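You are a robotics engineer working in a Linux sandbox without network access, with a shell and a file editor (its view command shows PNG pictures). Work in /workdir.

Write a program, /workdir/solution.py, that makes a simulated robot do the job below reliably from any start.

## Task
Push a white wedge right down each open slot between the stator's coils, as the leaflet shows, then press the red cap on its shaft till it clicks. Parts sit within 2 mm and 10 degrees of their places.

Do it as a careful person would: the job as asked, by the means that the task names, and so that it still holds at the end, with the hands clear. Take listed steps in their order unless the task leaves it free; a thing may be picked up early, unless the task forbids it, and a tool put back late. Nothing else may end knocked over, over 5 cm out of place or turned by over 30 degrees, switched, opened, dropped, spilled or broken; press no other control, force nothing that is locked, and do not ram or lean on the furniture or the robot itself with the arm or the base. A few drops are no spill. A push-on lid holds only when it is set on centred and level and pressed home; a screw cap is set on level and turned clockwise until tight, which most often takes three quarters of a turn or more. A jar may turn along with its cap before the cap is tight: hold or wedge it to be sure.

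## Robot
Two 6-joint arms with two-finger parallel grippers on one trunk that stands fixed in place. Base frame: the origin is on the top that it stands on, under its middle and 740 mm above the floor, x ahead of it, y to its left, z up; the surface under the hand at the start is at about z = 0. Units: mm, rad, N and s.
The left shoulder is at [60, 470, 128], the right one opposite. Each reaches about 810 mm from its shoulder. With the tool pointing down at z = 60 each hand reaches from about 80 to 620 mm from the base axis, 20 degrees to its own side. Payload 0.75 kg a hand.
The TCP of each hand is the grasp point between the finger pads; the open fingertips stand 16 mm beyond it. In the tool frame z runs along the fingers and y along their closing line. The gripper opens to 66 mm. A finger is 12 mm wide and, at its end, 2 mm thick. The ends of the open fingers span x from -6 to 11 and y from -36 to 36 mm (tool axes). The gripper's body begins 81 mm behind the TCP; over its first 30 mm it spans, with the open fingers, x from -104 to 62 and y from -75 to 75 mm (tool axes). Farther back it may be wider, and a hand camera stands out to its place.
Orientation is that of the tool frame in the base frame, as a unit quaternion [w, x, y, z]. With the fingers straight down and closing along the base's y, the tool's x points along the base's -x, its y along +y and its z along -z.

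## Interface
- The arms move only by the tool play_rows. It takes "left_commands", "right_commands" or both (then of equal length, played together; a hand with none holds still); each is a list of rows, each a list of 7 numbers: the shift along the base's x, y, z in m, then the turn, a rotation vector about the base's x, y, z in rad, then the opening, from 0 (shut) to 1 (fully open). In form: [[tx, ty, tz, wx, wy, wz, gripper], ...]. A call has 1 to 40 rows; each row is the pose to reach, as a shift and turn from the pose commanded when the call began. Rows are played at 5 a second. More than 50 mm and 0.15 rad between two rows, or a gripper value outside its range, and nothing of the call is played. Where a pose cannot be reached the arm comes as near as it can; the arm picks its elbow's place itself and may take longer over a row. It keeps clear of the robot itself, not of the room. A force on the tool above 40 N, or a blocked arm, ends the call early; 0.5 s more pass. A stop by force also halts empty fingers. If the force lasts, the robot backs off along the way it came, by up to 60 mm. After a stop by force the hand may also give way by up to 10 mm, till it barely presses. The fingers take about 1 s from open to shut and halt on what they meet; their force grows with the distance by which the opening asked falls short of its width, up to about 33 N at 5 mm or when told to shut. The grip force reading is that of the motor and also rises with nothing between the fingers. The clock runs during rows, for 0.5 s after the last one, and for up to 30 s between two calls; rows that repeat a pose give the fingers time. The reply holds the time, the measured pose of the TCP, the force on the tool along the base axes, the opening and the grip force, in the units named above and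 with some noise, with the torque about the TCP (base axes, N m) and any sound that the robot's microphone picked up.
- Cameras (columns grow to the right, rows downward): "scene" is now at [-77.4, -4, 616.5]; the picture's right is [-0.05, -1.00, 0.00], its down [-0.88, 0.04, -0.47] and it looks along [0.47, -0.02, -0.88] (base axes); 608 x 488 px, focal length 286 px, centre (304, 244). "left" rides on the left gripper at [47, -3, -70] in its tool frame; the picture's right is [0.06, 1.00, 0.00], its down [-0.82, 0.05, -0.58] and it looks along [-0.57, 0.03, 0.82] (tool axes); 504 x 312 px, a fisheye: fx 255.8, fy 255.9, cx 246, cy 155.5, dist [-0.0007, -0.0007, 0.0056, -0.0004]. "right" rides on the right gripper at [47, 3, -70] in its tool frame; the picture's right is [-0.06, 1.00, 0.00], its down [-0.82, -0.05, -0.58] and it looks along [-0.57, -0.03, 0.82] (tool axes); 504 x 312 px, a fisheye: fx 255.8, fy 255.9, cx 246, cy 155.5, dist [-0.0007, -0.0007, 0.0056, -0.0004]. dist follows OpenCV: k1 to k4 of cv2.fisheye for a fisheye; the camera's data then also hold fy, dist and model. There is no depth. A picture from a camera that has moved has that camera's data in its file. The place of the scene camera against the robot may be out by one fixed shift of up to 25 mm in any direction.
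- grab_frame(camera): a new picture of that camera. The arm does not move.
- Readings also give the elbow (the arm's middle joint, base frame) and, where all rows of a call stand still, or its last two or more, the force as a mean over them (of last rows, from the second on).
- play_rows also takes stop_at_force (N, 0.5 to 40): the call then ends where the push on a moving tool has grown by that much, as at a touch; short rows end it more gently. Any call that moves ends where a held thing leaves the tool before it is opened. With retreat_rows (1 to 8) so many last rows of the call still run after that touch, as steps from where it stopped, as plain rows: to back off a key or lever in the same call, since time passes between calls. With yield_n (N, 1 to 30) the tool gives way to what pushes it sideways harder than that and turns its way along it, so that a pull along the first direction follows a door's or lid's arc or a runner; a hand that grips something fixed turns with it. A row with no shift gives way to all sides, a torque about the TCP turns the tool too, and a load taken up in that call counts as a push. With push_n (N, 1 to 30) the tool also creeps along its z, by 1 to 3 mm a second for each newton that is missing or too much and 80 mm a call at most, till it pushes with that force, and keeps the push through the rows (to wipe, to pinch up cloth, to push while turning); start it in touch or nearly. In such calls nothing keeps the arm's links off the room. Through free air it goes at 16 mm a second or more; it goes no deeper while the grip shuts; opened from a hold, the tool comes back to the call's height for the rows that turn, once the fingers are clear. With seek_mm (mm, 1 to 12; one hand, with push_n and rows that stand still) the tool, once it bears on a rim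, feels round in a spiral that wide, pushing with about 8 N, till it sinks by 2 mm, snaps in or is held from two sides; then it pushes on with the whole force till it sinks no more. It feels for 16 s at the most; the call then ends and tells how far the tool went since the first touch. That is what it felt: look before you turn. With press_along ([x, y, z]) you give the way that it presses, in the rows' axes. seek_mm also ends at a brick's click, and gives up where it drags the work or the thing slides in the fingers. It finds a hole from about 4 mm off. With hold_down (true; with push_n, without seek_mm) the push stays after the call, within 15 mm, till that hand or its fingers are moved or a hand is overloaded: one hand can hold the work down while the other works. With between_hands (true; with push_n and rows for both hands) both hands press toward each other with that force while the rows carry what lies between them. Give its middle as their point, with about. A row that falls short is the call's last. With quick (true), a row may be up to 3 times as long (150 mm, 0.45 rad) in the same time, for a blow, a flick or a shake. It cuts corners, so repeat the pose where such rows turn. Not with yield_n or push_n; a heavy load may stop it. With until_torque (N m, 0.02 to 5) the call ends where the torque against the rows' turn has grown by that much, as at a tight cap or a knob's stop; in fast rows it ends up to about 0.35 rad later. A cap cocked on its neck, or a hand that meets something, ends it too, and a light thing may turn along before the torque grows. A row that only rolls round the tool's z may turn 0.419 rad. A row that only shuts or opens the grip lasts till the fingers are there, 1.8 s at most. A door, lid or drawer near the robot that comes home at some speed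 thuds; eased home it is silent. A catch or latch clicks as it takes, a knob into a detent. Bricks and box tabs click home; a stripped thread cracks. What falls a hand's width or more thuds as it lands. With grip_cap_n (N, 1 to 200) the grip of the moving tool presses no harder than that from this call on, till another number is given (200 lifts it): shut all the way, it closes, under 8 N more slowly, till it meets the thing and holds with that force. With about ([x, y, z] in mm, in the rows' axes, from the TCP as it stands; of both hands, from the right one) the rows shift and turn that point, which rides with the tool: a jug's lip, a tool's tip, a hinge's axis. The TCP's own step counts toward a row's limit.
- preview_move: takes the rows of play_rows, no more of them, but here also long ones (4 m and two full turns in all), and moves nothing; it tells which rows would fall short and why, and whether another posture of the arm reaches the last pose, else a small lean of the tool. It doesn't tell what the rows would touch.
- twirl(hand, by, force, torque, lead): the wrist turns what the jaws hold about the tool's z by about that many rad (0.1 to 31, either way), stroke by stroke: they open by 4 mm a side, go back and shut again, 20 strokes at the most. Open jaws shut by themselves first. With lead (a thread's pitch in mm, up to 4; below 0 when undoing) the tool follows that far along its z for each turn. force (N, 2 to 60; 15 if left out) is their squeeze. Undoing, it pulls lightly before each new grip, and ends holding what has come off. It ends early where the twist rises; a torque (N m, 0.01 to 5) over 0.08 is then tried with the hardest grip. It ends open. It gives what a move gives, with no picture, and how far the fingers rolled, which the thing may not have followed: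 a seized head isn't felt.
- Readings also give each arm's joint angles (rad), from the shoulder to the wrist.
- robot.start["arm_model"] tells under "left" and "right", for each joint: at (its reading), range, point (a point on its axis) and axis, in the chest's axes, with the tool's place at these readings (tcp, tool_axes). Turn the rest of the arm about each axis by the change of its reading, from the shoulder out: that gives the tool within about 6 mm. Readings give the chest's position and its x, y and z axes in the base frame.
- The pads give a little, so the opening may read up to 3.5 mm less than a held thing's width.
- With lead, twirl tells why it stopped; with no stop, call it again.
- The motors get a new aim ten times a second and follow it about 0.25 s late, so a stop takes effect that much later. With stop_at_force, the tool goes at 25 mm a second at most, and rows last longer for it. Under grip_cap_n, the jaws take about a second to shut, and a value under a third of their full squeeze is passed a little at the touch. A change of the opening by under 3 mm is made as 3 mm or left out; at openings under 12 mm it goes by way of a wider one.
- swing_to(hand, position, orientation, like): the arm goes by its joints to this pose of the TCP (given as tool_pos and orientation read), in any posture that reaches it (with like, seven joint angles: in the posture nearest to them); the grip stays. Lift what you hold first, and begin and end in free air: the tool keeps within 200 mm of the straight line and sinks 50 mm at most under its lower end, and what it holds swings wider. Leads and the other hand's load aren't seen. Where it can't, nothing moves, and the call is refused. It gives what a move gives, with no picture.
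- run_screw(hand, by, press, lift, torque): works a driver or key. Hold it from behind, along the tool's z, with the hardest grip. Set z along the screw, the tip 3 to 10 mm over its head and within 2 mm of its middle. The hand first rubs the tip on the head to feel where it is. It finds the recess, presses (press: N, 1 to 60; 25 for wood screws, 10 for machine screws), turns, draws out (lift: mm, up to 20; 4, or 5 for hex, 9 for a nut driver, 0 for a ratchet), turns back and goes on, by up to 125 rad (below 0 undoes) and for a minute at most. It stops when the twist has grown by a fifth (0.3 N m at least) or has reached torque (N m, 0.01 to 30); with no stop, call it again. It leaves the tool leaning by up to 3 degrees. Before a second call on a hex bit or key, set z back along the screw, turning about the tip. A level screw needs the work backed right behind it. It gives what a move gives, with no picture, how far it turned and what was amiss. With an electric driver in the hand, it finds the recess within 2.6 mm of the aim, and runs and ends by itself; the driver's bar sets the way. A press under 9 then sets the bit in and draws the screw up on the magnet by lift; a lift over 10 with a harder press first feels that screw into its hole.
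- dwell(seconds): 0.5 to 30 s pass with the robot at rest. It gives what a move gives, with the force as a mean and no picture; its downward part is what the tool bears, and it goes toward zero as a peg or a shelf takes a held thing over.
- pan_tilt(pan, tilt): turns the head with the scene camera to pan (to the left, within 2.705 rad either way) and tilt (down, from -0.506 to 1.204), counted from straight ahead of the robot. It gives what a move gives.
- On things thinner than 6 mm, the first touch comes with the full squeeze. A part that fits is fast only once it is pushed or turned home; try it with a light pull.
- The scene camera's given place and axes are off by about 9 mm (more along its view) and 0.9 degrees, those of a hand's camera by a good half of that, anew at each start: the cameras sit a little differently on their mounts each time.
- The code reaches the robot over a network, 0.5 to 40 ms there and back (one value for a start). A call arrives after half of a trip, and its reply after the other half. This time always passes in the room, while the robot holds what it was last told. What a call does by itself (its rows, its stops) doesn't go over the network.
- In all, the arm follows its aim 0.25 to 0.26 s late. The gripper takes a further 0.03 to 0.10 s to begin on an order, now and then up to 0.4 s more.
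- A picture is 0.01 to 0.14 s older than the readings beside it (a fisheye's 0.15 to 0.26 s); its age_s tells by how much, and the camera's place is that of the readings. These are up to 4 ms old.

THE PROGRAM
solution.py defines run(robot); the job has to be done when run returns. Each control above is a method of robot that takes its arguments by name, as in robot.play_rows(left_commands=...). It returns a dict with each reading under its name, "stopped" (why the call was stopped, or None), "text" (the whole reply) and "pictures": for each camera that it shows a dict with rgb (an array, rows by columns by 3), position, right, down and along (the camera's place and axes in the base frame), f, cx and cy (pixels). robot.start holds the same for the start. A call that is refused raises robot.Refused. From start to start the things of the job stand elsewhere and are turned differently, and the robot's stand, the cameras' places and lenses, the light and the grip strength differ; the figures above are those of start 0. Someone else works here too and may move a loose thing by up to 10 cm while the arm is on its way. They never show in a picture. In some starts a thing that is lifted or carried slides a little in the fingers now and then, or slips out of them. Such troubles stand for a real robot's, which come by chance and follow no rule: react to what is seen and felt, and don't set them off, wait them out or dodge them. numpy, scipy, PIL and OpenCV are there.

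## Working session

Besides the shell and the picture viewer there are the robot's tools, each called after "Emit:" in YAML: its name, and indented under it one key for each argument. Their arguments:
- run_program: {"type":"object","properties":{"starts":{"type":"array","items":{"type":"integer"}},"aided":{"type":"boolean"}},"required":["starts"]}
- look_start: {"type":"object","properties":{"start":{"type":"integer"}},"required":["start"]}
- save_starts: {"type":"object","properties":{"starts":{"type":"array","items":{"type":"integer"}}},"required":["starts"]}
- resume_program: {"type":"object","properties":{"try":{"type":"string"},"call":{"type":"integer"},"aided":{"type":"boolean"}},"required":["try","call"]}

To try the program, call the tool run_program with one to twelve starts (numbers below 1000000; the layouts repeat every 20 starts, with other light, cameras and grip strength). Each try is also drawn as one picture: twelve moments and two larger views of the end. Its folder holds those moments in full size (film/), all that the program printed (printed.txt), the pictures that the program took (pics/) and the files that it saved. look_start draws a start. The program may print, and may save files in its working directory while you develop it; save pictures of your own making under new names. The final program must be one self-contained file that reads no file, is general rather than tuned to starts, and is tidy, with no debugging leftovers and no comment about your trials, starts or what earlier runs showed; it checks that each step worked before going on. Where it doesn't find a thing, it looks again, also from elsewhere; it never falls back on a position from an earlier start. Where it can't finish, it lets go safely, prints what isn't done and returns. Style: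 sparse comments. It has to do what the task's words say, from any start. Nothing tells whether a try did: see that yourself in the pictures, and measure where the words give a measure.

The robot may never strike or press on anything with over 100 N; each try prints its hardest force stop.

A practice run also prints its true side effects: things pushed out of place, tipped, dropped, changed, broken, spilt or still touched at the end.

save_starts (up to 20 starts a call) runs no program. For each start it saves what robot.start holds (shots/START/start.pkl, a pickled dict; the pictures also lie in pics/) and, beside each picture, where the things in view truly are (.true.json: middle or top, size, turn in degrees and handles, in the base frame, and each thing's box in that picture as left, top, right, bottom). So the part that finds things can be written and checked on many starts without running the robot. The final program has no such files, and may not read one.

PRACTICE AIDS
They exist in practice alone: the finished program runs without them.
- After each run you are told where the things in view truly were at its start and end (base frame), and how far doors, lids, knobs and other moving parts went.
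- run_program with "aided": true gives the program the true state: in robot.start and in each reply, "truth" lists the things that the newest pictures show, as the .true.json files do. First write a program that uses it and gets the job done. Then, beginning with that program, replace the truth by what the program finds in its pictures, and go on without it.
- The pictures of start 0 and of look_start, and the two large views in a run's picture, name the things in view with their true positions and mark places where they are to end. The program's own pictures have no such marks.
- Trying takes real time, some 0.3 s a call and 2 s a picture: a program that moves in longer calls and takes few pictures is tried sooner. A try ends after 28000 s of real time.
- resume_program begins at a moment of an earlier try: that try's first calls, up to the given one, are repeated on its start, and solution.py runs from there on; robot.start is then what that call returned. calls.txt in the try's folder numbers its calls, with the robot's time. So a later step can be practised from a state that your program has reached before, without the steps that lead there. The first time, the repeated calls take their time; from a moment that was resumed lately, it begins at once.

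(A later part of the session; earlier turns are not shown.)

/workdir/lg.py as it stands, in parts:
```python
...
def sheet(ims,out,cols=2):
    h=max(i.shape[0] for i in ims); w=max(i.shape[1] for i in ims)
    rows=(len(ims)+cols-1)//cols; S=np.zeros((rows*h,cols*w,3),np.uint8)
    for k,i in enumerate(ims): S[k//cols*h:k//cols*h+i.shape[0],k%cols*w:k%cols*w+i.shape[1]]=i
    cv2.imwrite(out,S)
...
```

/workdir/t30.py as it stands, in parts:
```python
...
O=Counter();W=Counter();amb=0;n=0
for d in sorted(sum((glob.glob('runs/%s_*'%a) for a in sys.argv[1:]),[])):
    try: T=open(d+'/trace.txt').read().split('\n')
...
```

Emit:
run_program:
  starts: [2010,2031,2052,2073,2094,2115,2136,2157,2178,2199]

```text
start 2010: the program ran to its end; ended at 665 s after 529 calls; force stops 0; side effects: none; picture: runs/030_start2010/film.png
truly, at the start (base frame, mm): hard slot wedge middle [192.0, 181.0, 22.0], turned -63.0 degrees; hard slot wedge middle [227.0, 199.0, 22.0], turned -63.0 degrees; hard slot wedge middle [263.0, 218.0, 22.0], turned -63.0 degrees; hard slot wedge middle [298.0, 236.0, 22.0], turned -63.0 degrees; hard slot wedge middle [334.0, 254.0, 22.0], turned -63.0 degrees; hard slot wedge middle [369.0, 273.0, 22.0], turned -63.0 degrees; hard slot wedge middle [198.0, -200.0, 22.0], turned -94.0 degrees; hard slot wedge middle [238.0, -203.0, 22.0], turned -94.0 degrees; hard slot wedge middle [278.0, -205.0, 22.0], turned -94.0 degrees; hard slot wedge middle [318.0, -208.0, 22.0], turned -94.0 degrees; hard slot wedge middle [358.0, -210.0, 22.0], turned -94.0 degrees; shaft cap middle [273.0, -123.0, 12.0], turned -62.0 degrees; half-wedged stator middle [360.0, 0.0, 74.0], turned -90.0 degrees; wedge holder middle [298.0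, -206.0, 8.0], turned -94.0 degrees; wedge holder middle [280.0, 227.0, 8.0], turned -63.0 degrees; wedging leaflet middle [621.0, 2.0, 133.0], turned -83.0 degrees
truly, at the end (base frame, mm): hard slot wedge middle [360.0, 47.0, 101.0], turned -89.0 degrees; hard slot wedge middle [326.0, 33.0, 101.0], turned -44.0 degrees; hard slot wedge middle [316.0, 17.0, 101.0], turned -22.0 degrees; hard slot wedge middle [342.0, 43.0, 101.0], turned -67.0 degrees; hard slot wedge middle [378.0, 43.0, 101.0], turned -112.0 degrees; hard slot wedge middle [360.0, -48.0, 101.0], turned -89.0 degrees; hard slot wedge middle [379.0, -44.0, 101.0], turned -67.0 degrees; hard slot wedge middle [342.0, -45.0, 101.0], turned -112.0 degrees; shaft cap middle [360.0, 0.0, 130.0], turned -47.0 degrees; wedge holder middle [279.0, 228.0, 8.0], turned -63.0 degrees; wedge holder middle [301.0, -207.0, 8.0], turned -93.0 degrees; half-wedged stator middle [360.0, 0.0, 74.0], turned -90.0 degrees
Every slot holds a wedge and the cap has clicked.

start 2031: the program ran to its end; ended at 520 s after 406 calls; force stops 0; side effects: none; picture: runs/030_start2031/film.png
truly, at the start (base frame, mm): hard slot wedge middle [105.0, 265.0, 22.0], turned -106.0 degrees; hard slot wedge middle [144.0, 254.0, 22.0], turned -106.0 degrees; hard slot wedge middle [182.0, 243.0, 22.0], turned -106.0 degrees; hard slot wedge middle [221.0, 232.0, 22.0], turned -106.0 degrees; hard slot wedge middle [259.0, 221.0, 22.0], turned -106.0 degrees; hard slot wedge middle [298.0, 210.0, 22.0], turned -106.0 degrees; hard slot wedge middle [209.0, -157.0, 22.0], turned -107.0 degrees; hard slot wedge middle [247.0, -168.0, 22.0], turned -107.0 degrees; hard slot wedge middle [285.0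, -180.0, 22.0], turned -107.0 degrees; hard slot wedge middle [323.0, -192.0, 22.0], turned -107.0 degrees; hard slot wedge middle [362.0, -204.0, 22.0], turned -107.0 degrees; shaft cap middle [117.0, 64.0, 12.0], turned -145.0 degrees; half-wedged stator middle [310.0, 50.0, 74.0], turned -90.0 degrees; wedge holder middle [202.0, 238.0, 8.0], turned -106.0 degrees; wedge holder middle [304.0, -186.0, 8.0], turned -107.0 degrees; wedging leaflet middle [609.0, 27.0, 133.0], turned -80.0 degrees
truly, at the end (base frame, mm): hard slot wedge middle [310.0, 98.0, 101.0], turned -90.0 degrees; hard slot wedge middle [276.0, 84.0, 101.0], turned -45.0 degrees; hard slot wedge middle [262.0, 50.0, 101.0], turned 0.0 degrees; hard slot wedge middle [266.0, 68.0, 101.0], turned -22.0 degrees; hard slot wedge middle [292.0, 94.0, 101.0], turned -67.0 degrees; hard slot wedge middle [328.0, 94.0, 101.0], turned -113.0 degrees; hard slot wedge middle [266.0, 32.0, 101.0], turned -158.0 degrees; hard slot wedge middle [276.0, 16.0, 101.0], turned -135.0 degrees; hard slot wedge middle [292.0, 6.0, 101.0], turned -112.0 degrees; shaft cap middle [310.0, 50.0, 130.0], turned -137.0 degrees; wedge holder middle [203.0, 237.0, 8.0], turned -106.0 degrees; wedge holder middle [303.0, -186.0, 8.0], turned -107.0 degrees; half-wedged stator middle [310.0, 50.0, 74.0], turned -90.0 degrees
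Every slot holds a wedge and the cap has clicked.

start 2052: the program ran to its end; ended at 599 s after 503 calls; force stops 2, the hardest at 40 N; side effects: none; picture: runs/030_start2052/film.png
truly, at the start (base frame, mm): hard slot wedge middle [147.0, 212.0, 22.0], turned -79.0 degrees; hard slot wedge middle [186.0, 220.0, 22.0], turned -79.0 degrees; hard slot wedge middle [226.0, 228.0, 22.0], turned -79.0 degrees; hard slot wedge middle [265.0, 236.0, 22.0], turned -79.0 degrees; hard slot wedge middle [304.0, 244.0, 22.0], turned -79.0 degrees; hard slot wedge middle [343.0, 252.0, 22.0], turned -79.0 degrees; hard slot wedge middle [216.0, -193.0, 22.0], turned -80.0 degrees; hard slot wedge middle [256.0, -186.0, 22.0], turned -80.0 degrees; hard slot wedge middle [295.0, -179.0, 22.0], turned -80.0 degrees; hard slot wedge middle [335.0, -173.0, 22.0], turned -80.0 degrees; hard slot wedge middle [374.0, -166.0, 22.0], turned -80.0 degrees; shaft cap middle [140.0, -75.0, 12.0], turned 0.0 degrees; half-wedged stator middle [260.0, 0.0, 74.0], turned -90.0 degrees; wedge holder middle [315.0, -176.0, 8.0], turned -80.0 degrees; wedge holder middle [245.0, 232.0, 8.0], turned -79.0 degrees; wedging leaflet middle [519.0, 121.0, 133.0], turned -91.0 degrees
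truly, at the end (base frame, mm): hard slot wedge middle [260.0, 48.0, 101.0], turned -91.0 degrees; hard slot wedge middle [227.0, 34.0, 101.0], turned -46.0 degrees; hard slot wedge middle [213.0, 1.0, 101.0], turned 0.0 degrees; hard slot wedge middle [216.0, 19.0, 101.0], turned -23.0 degrees; hard slot wedge middle [242.0, 45.0, 101.0], turned -68.0 degrees; hard slot wedge middle [279.0, 44.0, 101.0], turned -113.0 degrees; hard slot wedge middle [216.0, -17.0, 101.0], turned -156.0 degrees; hard slot wedge middle [226.0, -33.0, 101.0], turned -136.0 degrees; hard slot wedge middle [260.0, -47.0, 101.0], turned -90.0 degrees; hard slot wedge middle [278.0, -43.0, 101.0], turned -68.0 degrees; hard slot wedge middle [241.0, -43.0, 101.0], turned -113.0 degrees; shaft cap middle [260.0, 1.0, 130.0], turned -16.0 degrees; wedge holder middle [245.0, 233.0, 8.0], turned -79.0 degrees; wedge holder middle [315.0, -176.0, 8.0], turned -80.0 degrees; wedging leaflet middle [519.0, 121.0, 133.0], turned -91.0 degrees; half-wedged stator middle [260.0, 1.0, 74.0], turned -90.0 degrees
Every slot holds a wedge and the cap has clicked.

start 2073: the program ran to its end; ended at 639 s after 484 calls; force stops 0; side effects: none; picture: runs/030_start2073/film.png
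truly, at the start (base frame, mm): hard slot wedge middle [83.0, 218.0, 22.0], turned -87.0 degrees; hard slot wedge middle [123.0, 220.0, 22.0], turned -87.0 degrees; hard slot wedge middle [163.0, 222.0, 22.0], turned -87.0 degrees; hard slot wedge middle [203.0, 224.0, 22.0], turned -87.0 degrees; hard slot wedge middle [243.0, 226.0, 22.0], turned -87.0 degrees; hard slot wedge middle [283.0, 228.0, 22.0], turned -87.0 degrees; hard slot wedge middle [231.0, -273.0, 22.0], turned -69.0 degrees; hard slot wedge middle [269.0, -258.0, 22.0], turned -69.0 degrees; hard slot wedge middle [306.0, -244.0, 22.0], turned -69.0 degrees; hard slot wedge middle [343.0, -230.0, 22.0], turned -69.0 degrees; hard slot wedge middle [381.0, -216.0, 22.0], turned -69.0 degrees; shaft cap middle [89.0, -81.0, 12.0], turned -116.0 degrees; half-wedged stator middle [260.0, 0.0, 74.0], turned -90.0 degrees; wedge holder middle [325.0, -237.0, 8.0], turned -69.0 degrees; wedge holder middle [183.0, 223.0, 8.0], turned -87.0 degrees; wedging leaflet middle [545.0, 115.0, 133.0], turned -101.0 degrees
truly, at the end (base frame, mm): hard slot wedge middle [260.0, 47.0, 101.0], turned -90.0 degrees; hard slot wedge middle [226.0, 33.0, 101.0], turned -44.0 degrees; hard slot wedge middle [212.0, 0.0, 101.0], turned 0.0 degrees; hard slot wedge middle [216.0, 18.0, 101.0], turned -23.0 degrees; hard slot wedge middle [242.0, 44.0, 101.0], turned -67.0 degrees; hard slot wedge middle [278.0, 43.0, 101.0], turned -113.0 degrees; hard slot wedge middle [216.0, -19.0, 101.0], turned -158.0 degrees; hard slot wedge middle [226.0, -34.0, 101.0], turned -135.0 degrees; hard slot wedge middle [260.0, -48.0, 101.0], turned -90.0 degrees; hard slot wedge middle [278.0, -44.0, 101.0], turned -67.0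 degrees; hard slot wedge middle [242.0, -45.0, 101.0], turned -113.0 degrees; shaft cap middle [260.0, 0.0, 130.0], turned -134.0 degrees; wedge holder middle [326.0, -237.0, 8.0], turned -69.0 degrees; wedge holder middle [184.0, 225.0, 8.0], turned -87.0 degrees; wedging leaflet middle [545.0, 115.0, 133.0], turned -101.0 degrees; half-wedged stator middle [260.0, 0.0, 74.0], turned -90.0 degrees
Every slot holds a wedge and the cap has clicked.

start 2094: the program ran to its end; ended at 603 s after 503 calls; force stops 0; side effects: none; picture: runs/030_start2094/film.png
truly, at the start (base frame, mm): hard slot wedge middle [168.0, 176.0, 22.0], turned -90.0 degrees; hard slot wedge middle [208.0, 176.0, 22.0], turned -90.0 degrees; hard slot wedge middle [248.0, 176.0, 22.0], turned -90.0 degrees; hard slot wedge middle [288.0, 177.0, 22.0], turned -90.0 degrees; hard slot wedge middle [328.0, 177.0, 22.0], turned -90.0 degrees; hard slot wedge middle [368.0, 177.0, 22.0], turned -90.0 degrees; hard slot wedge middle [203.0, -199.0, 22.0], turned -88.0 degrees; hard slot wedge middle [243.0, -197.0, 22.0], turned -88.0 degrees; hard slot wedge middle [283.0, -196.0, 22.0], turned -88.0 degrees; hard slot wedge middle [323.0, -194.0, 22.0], turned -88.0 degrees; hard slot wedge middle [362.0, -192.0, 22.0], turned -88.0 degrees; shaft cap middle [259.0, -89.0, 12.0], turned 175.0 degrees; half-wedged stator middle [360.0, 0.0, 74.0], turned -90.0 degrees; wedge holder middle [268.0, 177.0, 8.0], turned -90.0 degrees; wedge holder middle [303.0, -195.0, 8.0], turned -88.0 degrees; wedging leaflet middle [665.0, -104.0, 133.0], turned -81.0 degrees
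truly, at the end (base frame, mm): hard slot wedge middle [360.0, 47.0, 101.0], turned -90.0 degrees; hard slot wedge middle [326.0, 33.0, 101.0], turned -45.0 degrees; hard slot wedge middle [316.0, 18.0, 101.0], turned -23.0 degrees; hard slot wedge middle [341.0, 44.0, 101.0], turned -68.0 degrees; hard slot wedge middle [378.0, 43.0, 101.0], turned -113.0 degrees; hard slot wedge middle [360.0, -48.0, 101.0], turned -90.0 degrees; hard slot wedge middle [378.0, -44.0, 101.0], turned -67.0 degrees; hard slot wedge middle [341.0, -44.0, 101.0], turned -113.0 degrees; shaft cap middle [360.0, 0.0, 130.0], turned 179.0 degrees; wedge holder middle [298.0, -195.0, 8.0], turned -88.0 degrees; wedge holder middle [268.0, 176.0, 8.0], turned -90.0 degrees; half-wedged stator middle [360.0, 0.0, 74.0], turned -90.0 degrees
Every slot holds a wedge and the cap has clicked.

start 2115: the program ran to its end; ended at 495 s after 392 calls; force stops 0; side effects: none; picture: runs/030_start2115/film.png
truly, at the start (base frame, mm): hard slot wedge middle [257.0, -256.0, 22.0], turned 73.0 degrees; hard slot wedge middle [219.0, -244.0, 22.0], turned 73.0 degrees; hard slot wedge middle [181.0, -233.0, 22.0], turned 73.0 degrees; hard slot wedge middle [142.0, -221.0, 22.0], turned 73.0 degrees; hard slot wedge middle [104.0, -210.0, 22.0], turned 73.0 degrees; hard slot wedge middle [66.0, -198.0, 22.0], turned 73.0 degrees; hard slot wedge middle [240.0, 236.0, 22.0], turned 83.0 degrees; hard slot wedge middle [200.0, 240.0, 22.0], turned 83.0 degrees; hard slot wedge middle [160.0, 245.0, 22.0], turned 83.0 degrees; hard slot wedge middle [120.0, 250.0, 22.0], turned 83.0 degrees; hard slot wedge middle [81.0, 255.0, 22.0], turned 83.0 degrees; shaft cap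 middle [165.0, 93.0, 12.0], turned -11.0 degrees; half-wedged stator middle [140.0, 0.0, 74.0], turned 90.0 degrees; wedge holder middle [162.0, -227.0, 8.0], turned 73.0 degrees; wedge holder middle [140.0, 248.0, 8.0], turned 83.0 degrees
truly, at the end (base frame, mm): hard slot wedge middle [187.0, -1.0, 101.0], turned 179.0 degrees; hard slot wedge middle [184.0, 17.0, 101.0], turned 22.0 degrees; hard slot wedge middle [174.0, 33.0, 101.0], turned 45.0 degrees; hard slot wedge middle [140.0, 47.0, 101.0], turned 90.0 degrees; hard slot wedge middle [122.0, 43.0, 101.0], turned 112.0 degrees; hard slot wedge middle [158.0, 43.0, 101.0], turned 67.0 degrees; shaft cap middle [140.0, -1.0, 130.0], turned 15.0 degrees; wedge holder middle [161.0, -228.0, 8.0], turned 73.0 degrees; wedge holder middle [138.0, 250.0, 8.0], turned 83.0 degrees; half-wedged stator middle [140.0, -1.0, 74.0], turned 90.0 degrees
Every slot holds a wedge and the cap has clicked.

start 2136: the program ran to its end; ended at 527 s after 428 calls; force stops 0; side effects: none; picture: runs/030_start2136/film.png
truly, at the start (base frame, mm): hard slot wedge middle [203.0, 225.0, 22.0], turned -111.0 degrees; hard slot wedge middle [240.0, 211.0, 22.0], turned -111.0 degrees; hard slot wedge middle [277.0, 197.0, 22.0], turned -111.0 degrees; hard slot wedge middle [315.0, 183.0, 22.0], turned -111.0 degrees; hard slot wedge middle [352.0, 169.0, 22.0], turned -111.0 degrees; hard slot wedge middle [390.0, 154.0, 22.0], turned -111.0 degrees; hard slot wedge middle [103.0, -240.0, 22.0], turned -101.0 degrees; hard slot wedge middle [143.0, -248.0, 22.0], turned -101.0 degrees; hard slot wedge middle [182.0, -255.0, 22.0], turned -101.0 degrees; hard slot wedge middle [221.0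, -262.0, 22.0], turned -101.0 degrees; hard slot wedge middle [261.0, -270.0, 22.0], turned -101.0 degrees; shaft cap middle [199.0, -51.0, 12.0], turned -86.0 degrees; half-wedged stator middle [310.0, -50.0, 74.0], turned -90.0 degrees; wedge holder middle [296.0, 190.0, 8.0], turned -111.0 degrees; wedge holder middle [202.0, -259.0, 8.0], turned -101.0 degrees; wedging leaflet middle [575.0, -174.0, 133.0], turned -96.0 degrees
truly, at the end (base frame, mm): hard slot wedge middle [310.0, -2.0, 101.0], turned -90.0 degrees; hard slot wedge middle [276.0, -16.0, 101.0], turned -45.0 degrees; hard slot wedge middle [262.0, -50.0, 101.0], turned 0.0 degrees; hard slot wedge middle [266.0, -32.0, 101.0], turned -23.0 degrees; hard slot wedge middle [292.0, -6.0, 101.0], turned -67.0 degrees; hard slot wedge middle [328.0, -6.0, 101.0], turned -112.0 degrees; hard slot wedge middle [266.0, -68.0, 101.0], turned -157.0 degrees; hard slot wedge middle [310.0, -98.0, 101.0], turned -90.0 degrees; hard slot wedge middle [292.0, -94.0, 101.0], turned -113.0 degrees; shaft cap middle [310.0, -50.0, 130.0], turned -70.0 degrees; wedge holder middle [201.0, -259.0, 8.0], turned -101.0 degrees; wedge holder middle [302.0, 188.0, 8.0], turned -111.0 degrees; wedging leaflet middle [575.0, -174.0, 133.0], turned -96.0 degrees; half-wedged stator middle [310.0, -50.0, 74.0], turned -90.0 degrees
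Every slot holds a wedge and the cap has clicked.

start 2157: the program ran to its end; ended at 473 s after 401 calls; force stops 0; side effects: none; picture: runs/030_start2157/film.png
truly, at the start (base frame, mm): hard slot wedge middle [156.0, 245.0, 22.0], turned -98.0 degrees; hard slot wedge middle [196.0, 240.0, 22.0], turned -98.0 degrees; hard slot wedge middle [235.0, 235.0, 22.0], turned -98.0 degrees; hard slot wedge middle [275.0, 229.0, 22.0], turned -98.0 degrees; hard slot wedge middle [315.0, 224.0, 22.0], turned -98.0 degrees; hard slot wedge middle [354.0, 219.0, 22.0], turned -98.0 degrees; hard slot wedge middle [200.0, -194.0, 22.0], turned -97.0 degrees; hard slot wedge middle [239.0, -199.0, 22.0], turned -97.0 degrees; hard slot wedge middle [279.0, -204.0, 22.0], turned -97.0 degrees; hard slot wedge middle [319.0, -208.0, 22.0], turned -97.0 degrees; hard slot wedge middle [358.0, -213.0, 22.0], turned -97.0 degrees; shaft cap middle [86.0, -107.0, 12.0], turned -87.0 degrees; half-wedged stator middle [260.0, 0.0, 74.0], turned -90.0 degrees; wedge holder middle [255.0, 232.0, 8.0], turned -98.0 degrees; wedge holder middle [299.0, -206.0, 8.0], turned -97.0 degrees; wedging leaflet middle [609.0, -12.0, 133.0], turned -89.0 degrees
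truly, at the end (base frame, mm): hard slot wedge middle [260.0, 47.0, 101.0], turned -91.0 degrees; hard slot wedge middle [226.0, 33.0, 101.0], turned -44.0 degrees; hard slot wedge middle [212.0, -1.0, 101.0], turned 0.0 degrees; hard slot wedge middle [216.0, 17.0, 101.0], turned -22.0 degrees; hard slot wedge middle [241.0, 44.0, 101.0], turned -67.0 degrees; hard slot wedge middle [278.0, 44.0, 101.0], turned -112.0 degrees; hard slot wedge middle [260.0, -48.0, 101.0], turned -89.0 degrees; hard slot wedge middle [278.0, -44.0, 101.0], turned -67.0 degrees; hard slot wedge middle [242.0, -45.0, 101.0], turned -112.0 degrees; shaft cap middle [260.0, -1.0, 130.0], turned -58.0 degrees; wedge holder middle [251.0, 233.0, 8.0], turned -98.0 degrees; wedge holder middle [299.0, -206.0, 8.0], turned -97.0 degrees; half-wedged stator middle [260.0, -1.0, 74.0], turned -90.0 degrees
Every slot holds a wedge and the cap has clicked.

start 2178: the program ran to its end; ended at 494 s after 397 calls; force stops 0; side effects: none; picture: runs/030_start2178/film.png
truly, at the start (base frame, mm): hard slot wedge middle [107.0, 239.0, 22.0], turned -94.0 degrees; hard slot wedge middle [147.0, 236.0, 22.0], turned -94.0 degrees; hard slot wedge middle [187.0, 233.0, 22.0], turned -94.0 degrees; hard slot wedge middle [227.0, 230.0, 22.0], turned -94.0 degrees; hard slot wedge middle [267.0, 227.0, 22.0], turned -94.0 degrees; hard slot wedge middle [307.0, 225.0, 22.0], turned -94.0 degrees; hard slot wedge middle [137.0, -271.0, 22.0], turned -73.0 degrees; hard slot wedge middle [175.0, -259.0, 22.0], turned -73.0 degrees; hard slot wedge middle [214.0, -247.0, 22.0], turned -73.0 degrees; hard slot wedge middle [252.0, -235.0, 22.0], turned -73.0 degrees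; hard slot wedge middle [290.0, -224.0, 22.0], turned -73.0 degrees; shaft cap middle [158.0, -130.0, 12.0], turned -100.0 degrees; half-wedged stator middle [260.0, 0.0, 74.0], turned -90.0 degrees; wedge holder middle [233.0, -241.0, 8.0], turned -73.0 degrees; wedge holder middle [207.0, 232.0, 8.0], turned -94.0 degrees; wedging leaflet middle [544.0, 5.0, 133.0], turned -103.0 degrees
truly, at the end (base frame, mm): hard slot wedge middle [260.0, 47.0, 101.0], turned -90.0 degrees; hard slot wedge middle [226.0, 33.0, 101.0], turned -44.0 degrees; hard slot wedge middle [216.0, 18.0, 101.0], turned -22.0 degrees; hard slot wedge middle [241.0, 44.0, 101.0], turned -67.0 degrees; hard slot wedge middle [278.0, 44.0, 101.0], turned -112.0 degrees; hard slot wedge middle [260.0, -48.0, 101.0], turned -90.0 degrees; hard slot wedge middle [278.0, -44.0, 101.0], turned -67.0 degrees; shaft cap middle [260.0, 0.0, 130.0], turned -173.0 degrees; wedge holder middle [229.0, -243.0, 8.0], turned -73.0 degrees; wedge holder middle [209.0, 232.0, 8.0], turned -94.0 degrees; half-wedged stator middle [260.0, 0.0, 74.0], turned -90.0 degrees
Every slot holds a wedge and the cap has clicked.

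start 2199: the program ran to its end; ended at 586 s after 469 calls; force stops 0; side effects: none; picture: runs/030_start2199/film.png
truly, at the start (base frame, mm): hard slot wedge middle [136.0, 255.0, 22.0], turned -117.0 degrees; hard slot wedge middle [172.0, 237.0, 22.0], turned -117.0 degrees; hard slot wedge middle [207.0, 219.0, 22.0], turned -117.0 degrees; hard slot wedge middle [243.0, 201.0, 22.0], turned -117.0 degrees; hard slot wedge middle [279.0, 183.0, 22.0], turned -117.0 degrees; hard slot wedge middle [314.0, 165.0, 22.0], turned -117.0 degrees; hard slot wedge middle [178.0, -209.0, 22.0], turned -99.0 degrees; hard slot wedge middle [217.0, -215.0, 22.0], turned -99.0 degrees; hard slot wedge middle [257.0, -221.0, 22.0], turned -99.0 degrees; hard slot wedge middle [296.0, -227.0, 22.0], turned -99.0 degrees; hard slot wedge middle [336.0, -233.0, 22.0], turned -99.0 degrees; shaft cap middle [291.0, -103.0, 12.0], turned -101.0 degrees; half-wedged stator middle [360.0, 0.0, 74.0], turned -90.0 degrees; wedge holder middle [225.0, 210.0, 8.0], turned -117.0 degrees; wedge holder middle [277.0, -224.0, 8.0], turned -99.0 degrees
truly, at the end (base frame, mm): hard slot wedge middle [360.0, 48.0, 101.0], turned -89.0 degrees; hard slot wedge middle [326.0, 34.0, 101.0], turned -44.0 degrees; hard slot wedge middle [313.0, 0.0, 101.0], turned 0.0 degrees; hard slot wedge middle [316.0, 18.0, 101.0], turned -23.0 degrees; hard slot wedge middle [342.0, 44.0, 101.0], turned -67.0 degrees; hard slot wedge middle [378.0, 44.0, 101.0], turned -113.0 degrees; hard slot wedge middle [316.0, -18.0, 101.0], turned -158.0 degrees; hard slot wedge middle [327.0, -33.0, 101.0], turned -135.0 degrees; hard slot wedge middle [360.0, -48.0, 101.0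], turned -90.0 degrees; hard slot wedge middle [378.0, -44.0, 101.0], turned -68.0 degrees; hard slot wedge middle [342.0, -44.0, 101.0], turned -112.0 degrees; shaft cap middle [360.0, 0.0, 130.0], turned -98.0 degrees; wedge holder middle [280.0, -226.0, 8.0], turned -99.0 degrees; wedge holder middle [224.0, 211.0, 8.0], turned -117.0 degrees; half-wedged stator middle [360.0, 0.0, 74.0], turned -90.0 degrees
Every slot holds a wedge and the cap has clicked.
```

```bash
cd /workdir && ls runs/030_start2010 runs/030_start2010/film; ls runs/030_start2010/pics | tail -8; tail -45 runs/030_start2010/calls.txt | cut -c1-110 | head -20
```

```text
runs/030_start2010:
calls.txt
film
film.png
pics
printed.txt
solution.py

runs/030_start2010/film:
00_0s.png
01_37s.png
02_60s.png
03_97s.png
04_122s.png
05_172s.png
06_216s.png
07_303s.png
08_379s.png
09_521s.png
10_610s.png
11_665s.png
567_right.json
567_right.png
569_right.json
569_right.png
574_right.json
574_right.png
577_right.json
577_right.png
485 595.4 s grab_frame
486 597.5 s play_rows
487 597.5 s grab_frame
488 600.3 s play_rows
489 600.3 s grab_frame
490 603.6 s play_rows
491 607.1 s play_rows
492 607.1 s grab_frame
493 610.4 s play_rows
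494 611.5 s pan_tilt
495 611.5 s grab_frame
496 616.1 s play_rows
497 616.1 s grab_frame
498 616.2 s preview_move
499 622.4 s play_rows
500 622.4 s grab_frame
501 625.0 s play_rows
502 625.0 s grab_frame
503 627.1 s play_rows
504 629.3 s play_rows
```

```bash
cd /workdir && cat > t31.py <<'E'
import glob,cv2,numpy as np,os
from lg import sheet
for run in ('029','030'):
    ims=[]
    for d in sorted(glob.glob('runs/%s_*'%run)):
        P=sorted(glob.glob(d+'/pics/*.png'),key=lambda p:int(os.path.basename(p).split('_')[0]))
        i=max(k for k,p in enumerate(P) if 'scene' in p)
        while 'scene' in P[i]: i-=1
        im=cv2.imread(P[i]); f=im.astype(np.float32); w=np.clip((f[...,2]-f[...,0])/(f[...,2]+15)*2,0,1)*((f[...,1]-f[...,0])>.33*(f[...,2]-f[...,0]))
        y,x=np.mgrid[-80:81,-80:81]; r=np.hypot(x,y*1.1); ring=(abs(r-52)<7)-.3*(r<40)
        s=cv2.filter2D(w.astype(np.float32),-1,ring.astype(np.float32),borderType=cv2.BORDER_CONSTANT); cy,cx=np.unravel_index(s.argmax(),s.shape)
        im=cv2.resize(cv2.getRectSubPix(im,(180,180),(float(cx),float(cy))),None,fx=2,fy=2,interpolation=cv2.INTER_CUBIC)
        cv2.putText(im,d.split('start')[1],(5,20),0,.7,(0,255,255),2); ims.append(im)
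    sheet(ims,'pics/end_%s.png'%run,5)
cv2.imwrite('pics/end_all.png',np.vstack([cv2.imread('pics/end_029.png'),cv2.imread('pics/end_030.png')]))
E
python3 t31.py; for d in 029_start1042 029_start1105 030_start2052; do echo $d $(wc -l < runs/$d/calls.txt); grep -n -i 'stop\|swing' runs/$d/calls.txt | cut -c1-160; done; cmp solution.py final_029.py && echo same
```

```text
029_start1042 417
1:1 1.3 s swing_to
3:3 6.3 s swing_to
142:142 183.4 s swing_to
221:221 281.8 s swing_to
029_start1105 447
1:1 1.3 s swing_to
3:3 6.3 s swing_to
446:446 557.3 s swing_to
030_start2052 503
1:1 1.3 s swing_to
3:3 6.2 s swing_to
265:265 312.4 s swing_to
280:280 334.4 s swing_to
315:315 376.7 s swing_to
468:468 548.9 s swing_to
same
```

View /workdir/pics/end_all.png

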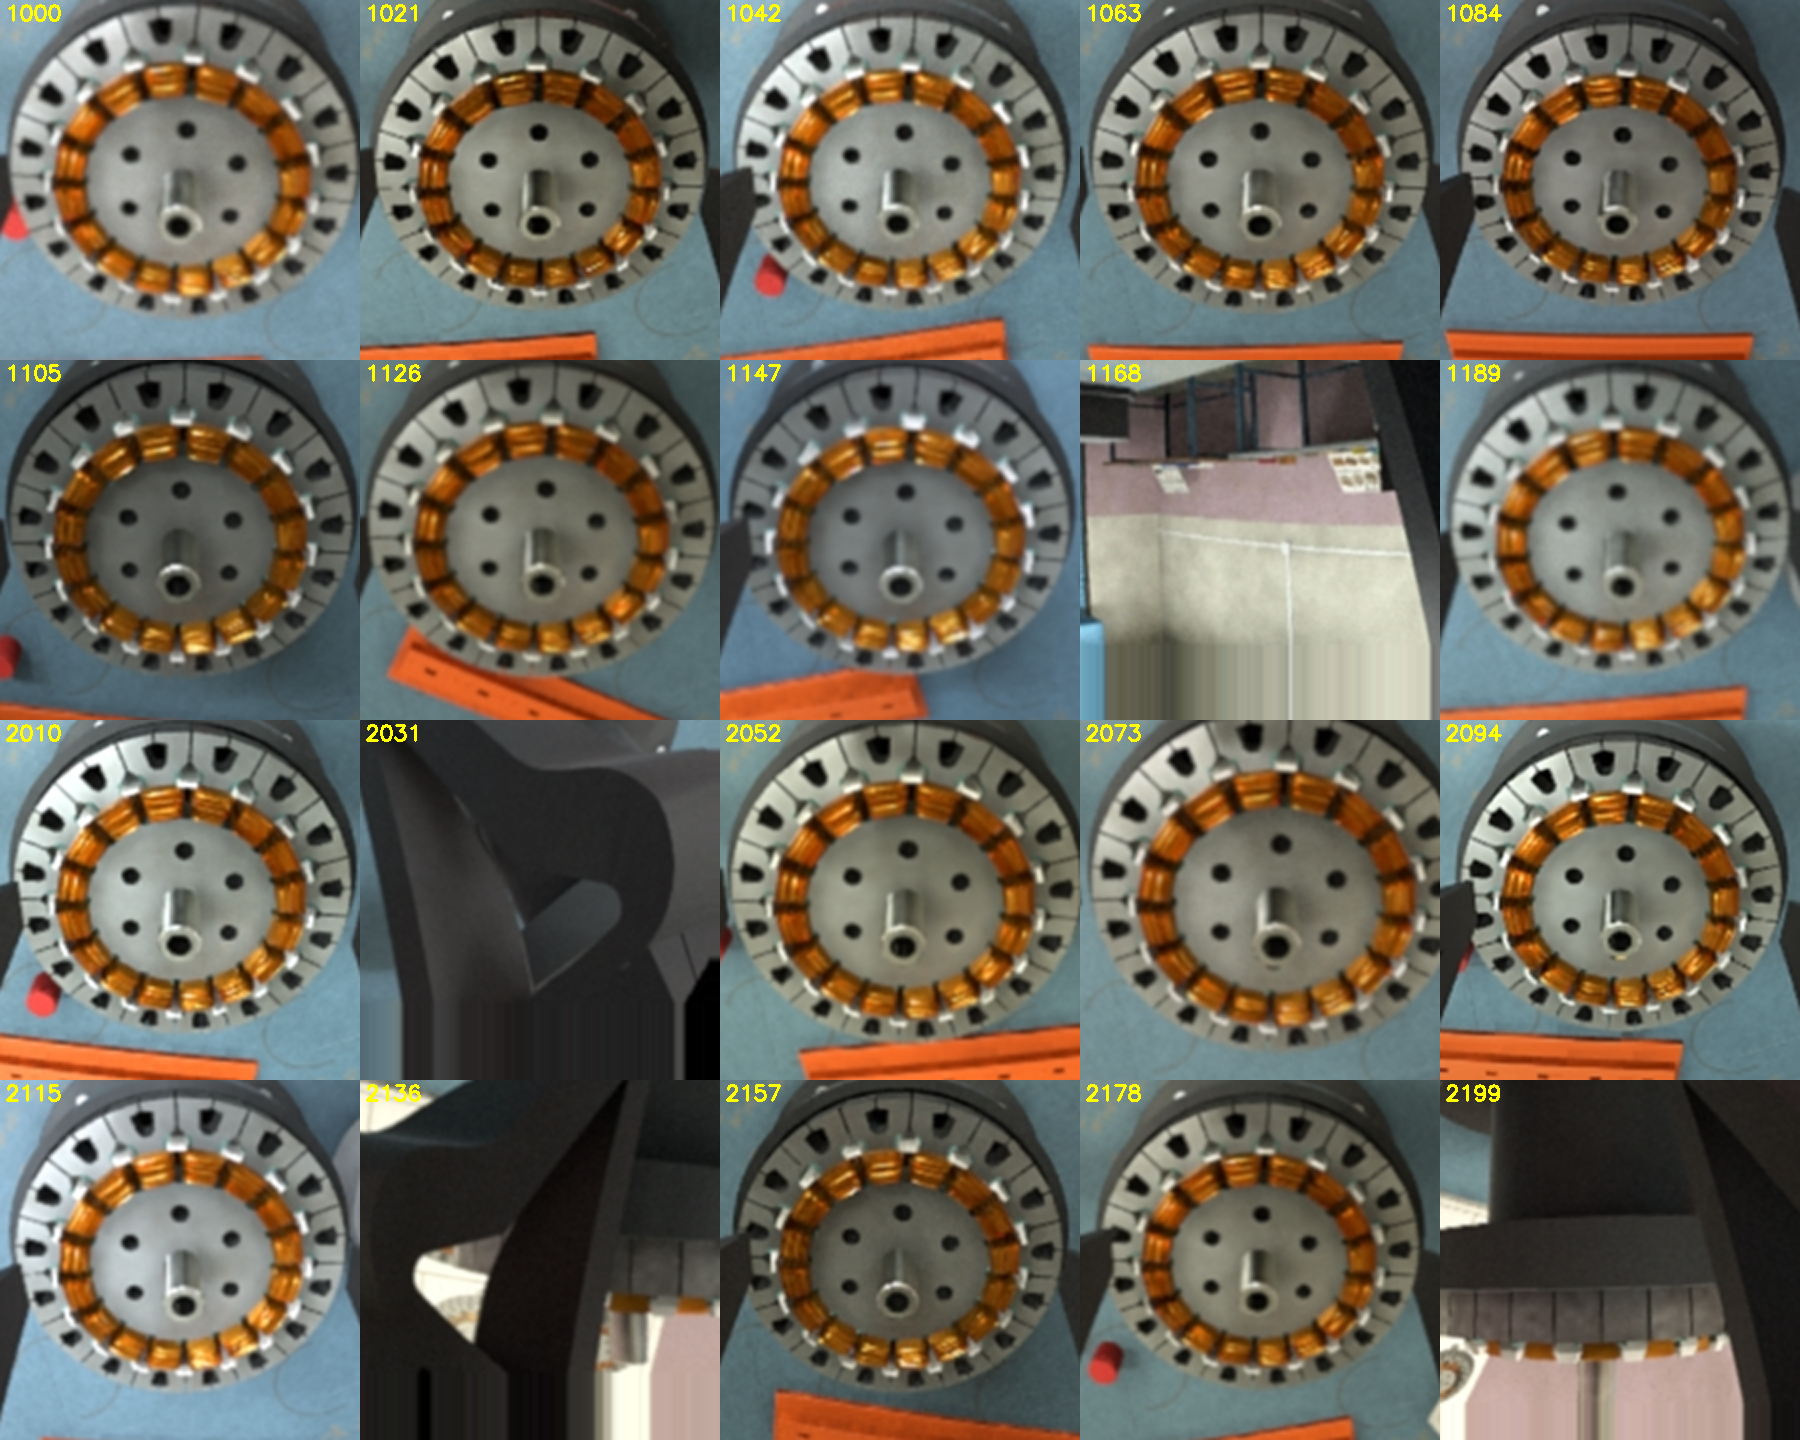

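```bash
cd /workdir && cat > t32.py <<'E'
import glob,cv2,numpy as np,os
from lg import sheet
ims=[]
def pics(d): return sorted(glob.glob('runs/'+d+'/pics/*.png'),key=lambda p:int(os.path.basename(p).split('_')[0]))
def add(p):
    im=cv2.resize(cv2.imread(p),(504,312)); cv2.putText(im,p.split('start')[1].replace('/pics/',' '),(5,20),0,.6,(0,255,255),2); ims.append(im)
for d in ('029_start1168','030_start2031','030_start2136','030_start2199'):
    P=pics(d); S=[k for k,p in enumerate(P) if 'scene' in p and k>3 and 'scene' not in P[k-1]]; print(d,[os.path.basename(P[k]) for k in S],len(P))
    add(P[S[0]-1]); add(P[S[1]-2]); add(P[S[1]-1]); add(P[-1])
sheet(ims,'pics/v.png',4)
E
python3 t32.py; for d in 029_start1168 030_start2031 030_start2136 030_start2199; do echo $d; sed -n '/pan_tilt/,$p' runs/$d/calls.txt | awk '{printf "%s ", substr($4,1,2)} END{print ""}'; done; cat runs/030_start2052/pics/$(ls runs/030_start2052/pics | grep json | sed -n 50p) | head -c 700
```

```text
029_start1168 ['453_scene.png', '462_scene.png'] 168
030_start2031 ['411_scene.png', '419_scene.png'] 152
030_start2136 ['429_scene.png', '437_scene.png'] 163
030_start2199 ['466_scene.png', '474_scene.png'] 167
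029_start1168
pa gr pl gr pl pr pl gr pl pa gr pl gr pr pr pl gr pl gr pl pl pl gr pl gr pl gr pl gr pl pl pl pl gr pl gr pl pl pl pl gr pl pl 
030_start2031
pa gr pl gr pr pl gr pl pa gr pl gr pr pl gr pl gr pl pl pl gr pl gr pl gr pl gr pl pl pl pl gr pl gr pl pl pl gr pl pl 
030_start2136
pa gr pl gr pr pl gr pl pa gr pl gr pr pl gr pl gr pl gr pl pl pl gr pl pl pl gr pl gr pl gr pl gr pl pl pl pl gr pl pl pl gr pl pl 
030_start2199
pa gr pl gr pr pl gr pl pa gr pl gr pr pl gr pl gr pl pl pl gr pl pl gr pl pl gr pl pl pl pl pl gr pl pl gr pl gr pl gr pl pl pl pl gr pl pl gr pl pl 
{"position": [198.2, 68.0, 224.7], "right": [0.6636, 0.7467, 0.0444], "down": [0.5986, -0.5657, 0.5671], "along": [0.4486, -0.3498, -0.8224], "f": 255.8, "cx": 246.0, "cy": 155.5, "fy": 255.9, "dist": [-0.0007, -0.0007, 0.0056, -0.0004], "model": "fisheye", "age_s": 0.18}
```

View /workdir/pics/v.png

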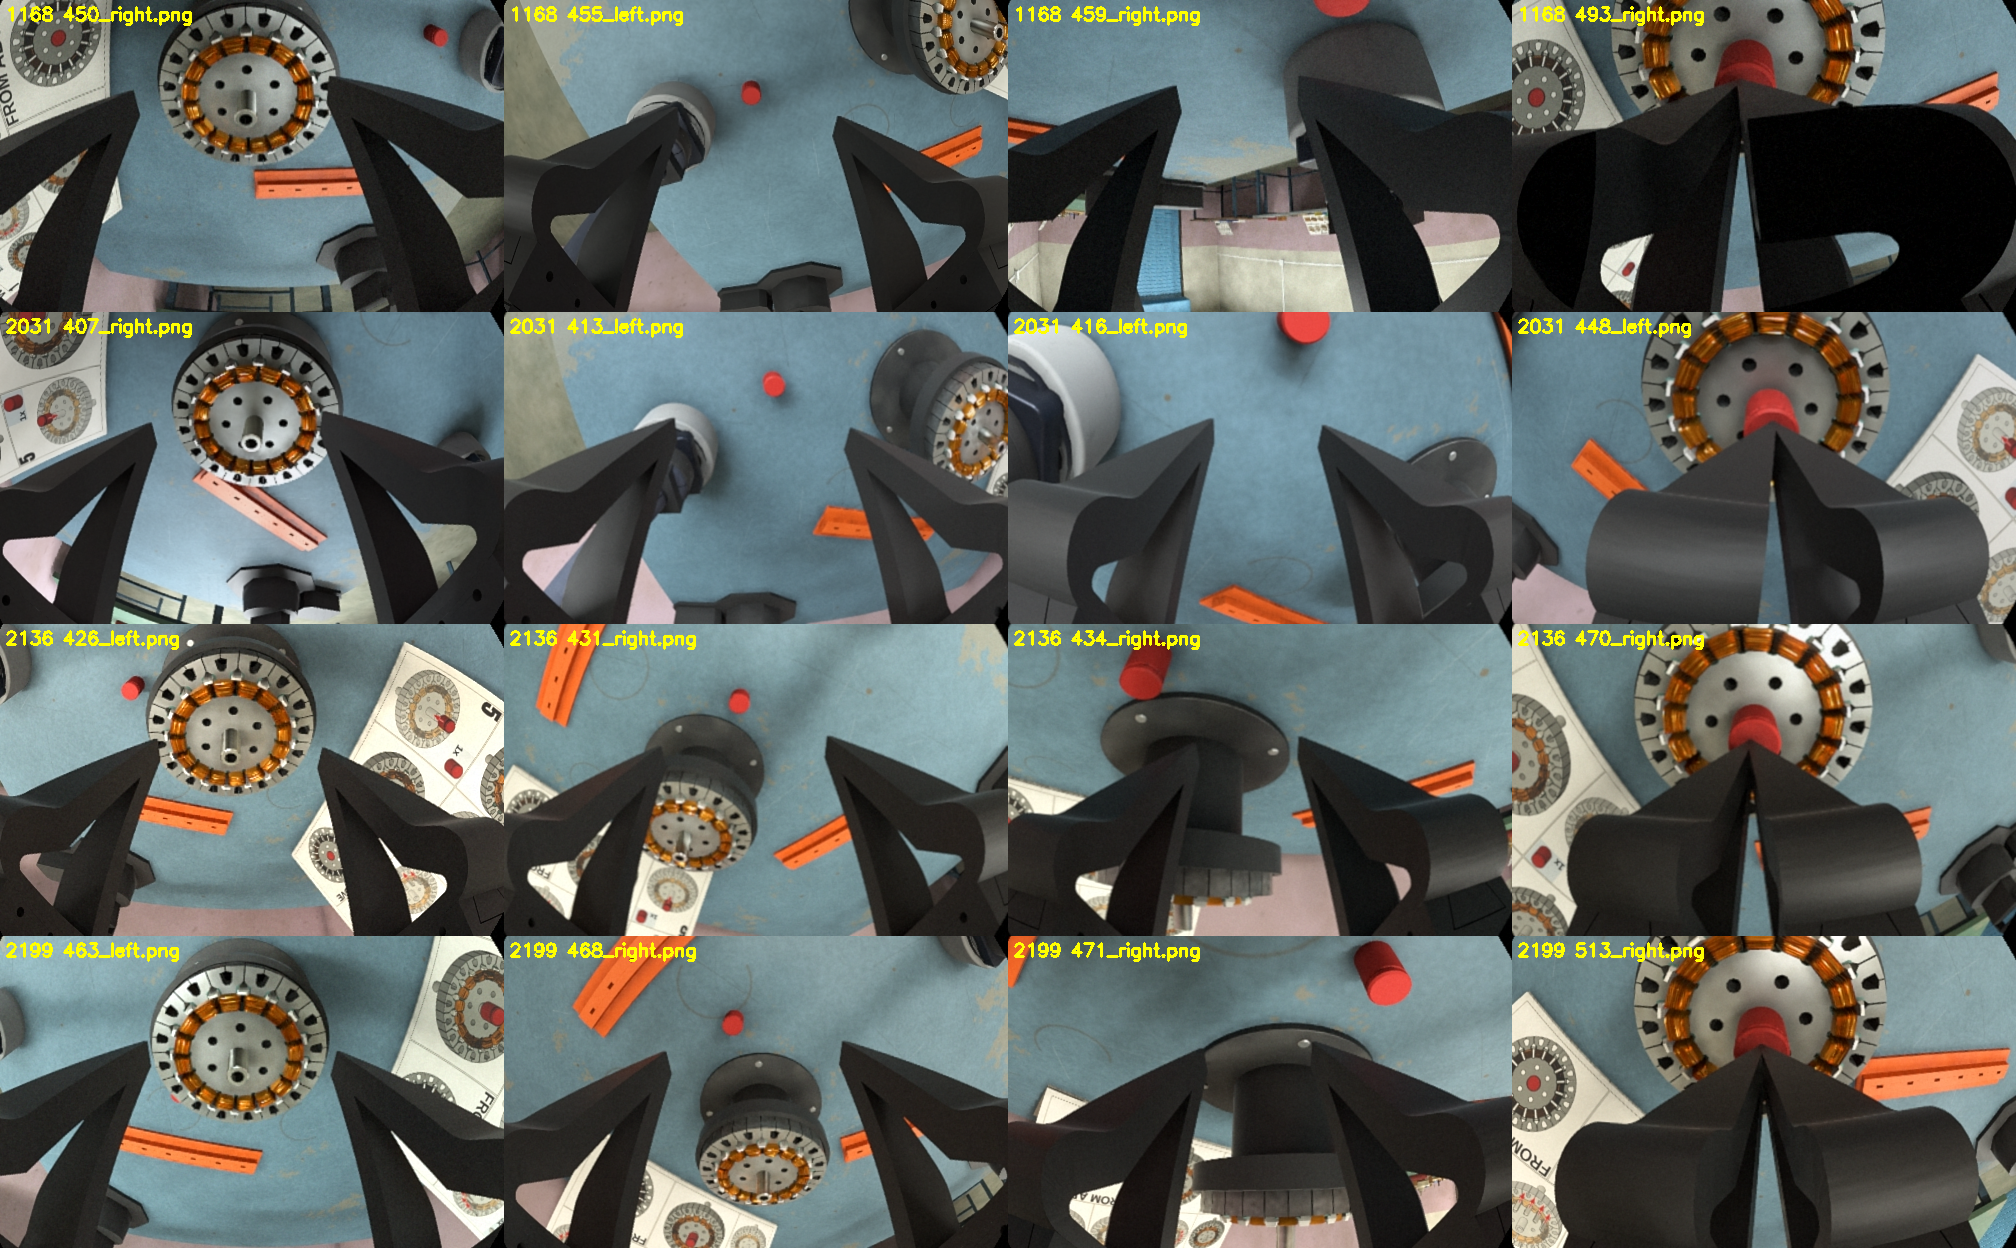

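```bash
cd /workdir && cat > t33.py <<'E'
import glob,cv2,numpy as np,os
from lg import sheet
ims=[]
for d in ('029_start1042','029_start1105','030_start2052'):
    P=sorted(glob.glob('runs/'+d+'/pics/*.png'),key=lambda p:int(os.path.basename(p).split('_')[0]))
    C=[l.split()[3] for l in open('runs/'+d+'/calls.txt')]
    P=[p for p in P if 'scene' not in p]
    G=[i for i,c in enumerate(C) if c=='grab_frame' and C[i-1]!='pan_tilt']
    print(d,len(P),len(G))
    P=P[len(P)-len(G):]
    for i,c in enumerate(C):
        if c=='swing_to' and i>5:
            k=max(j for j,g in enumerate(G) if g<i); print(' ',i+1,' '.join(c[:2] for c in C[i-12:i+8]))
            for p in (P[k],):
                im=cv2.imread(p); cv2.putText(im,'%s %d'%(d[9:],G[k]+1),(5,20),0,.6,(0,255,255),2); ims.append(im)
sheet(ims,'pics/v.png',3)
E
python3 t33.py
```

```text
029_start1042 153 151
  142 pl pl pl pl pl gr pl gr pl gr pl pl sw pl gr pl pl gr pl gr
  221 pl pl pl pl gr pl gr pl gr pl gr pl sw pl gr pl gr pl pl gr
029_start1105 164 162
  446 pl pl pl gr pl gr pl pl pl pl gr pl sw pl
030_start2052 186 184
  265 gr pl gr pl gr pl gr pl gr pl gr pl sw pl gr pl pl gr pl gr
  280 pl pl gr pl gr pl gr pl gr pl gr pl sw pl gr pl gr pl pl gr
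  315 gr pl pl pl pl gr pl gr pl gr pl pl sw pl gr pl pl gr pl gr
  468 gr pl gr pl gr pl gr pl gr pl gr pl sw pl gr pl pa gr pl gr
```

View /workdir/pics/v.png

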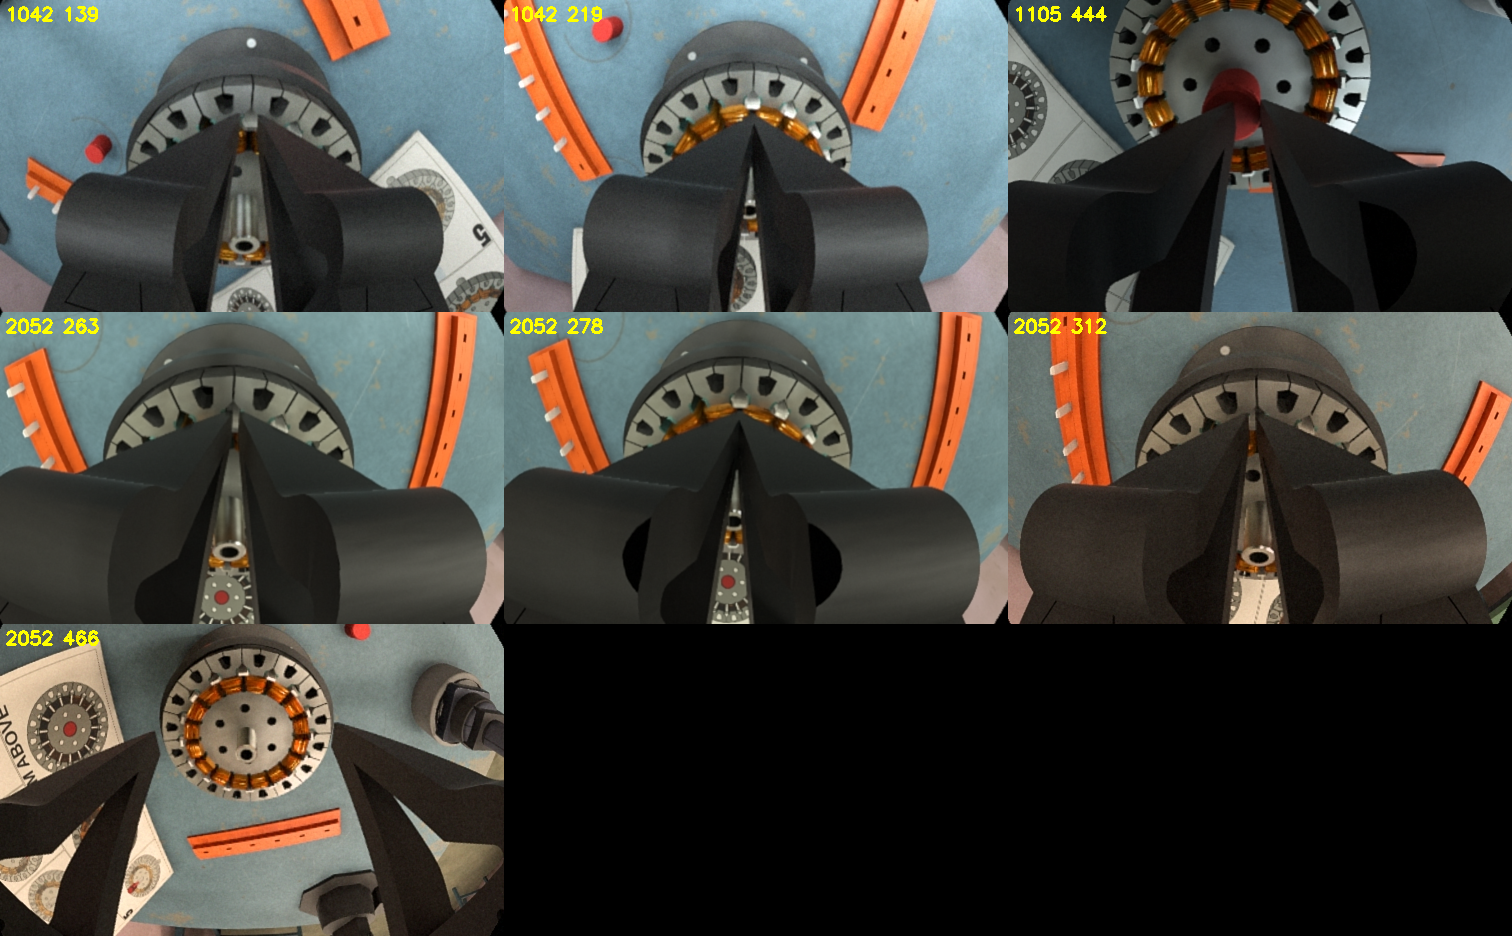

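```bash
cd /workdir && cmp solution.py final_029.py && echo same && python3 -m py_compile solution.py && echo compiles && wc -l solution.py && grep -nE "open\(|imread|imwrite|pickle|truth|np\.load|np\.save" solution.py; echo "grep done"
```

```text
same
compiles
1316 solution.py
grep done
```

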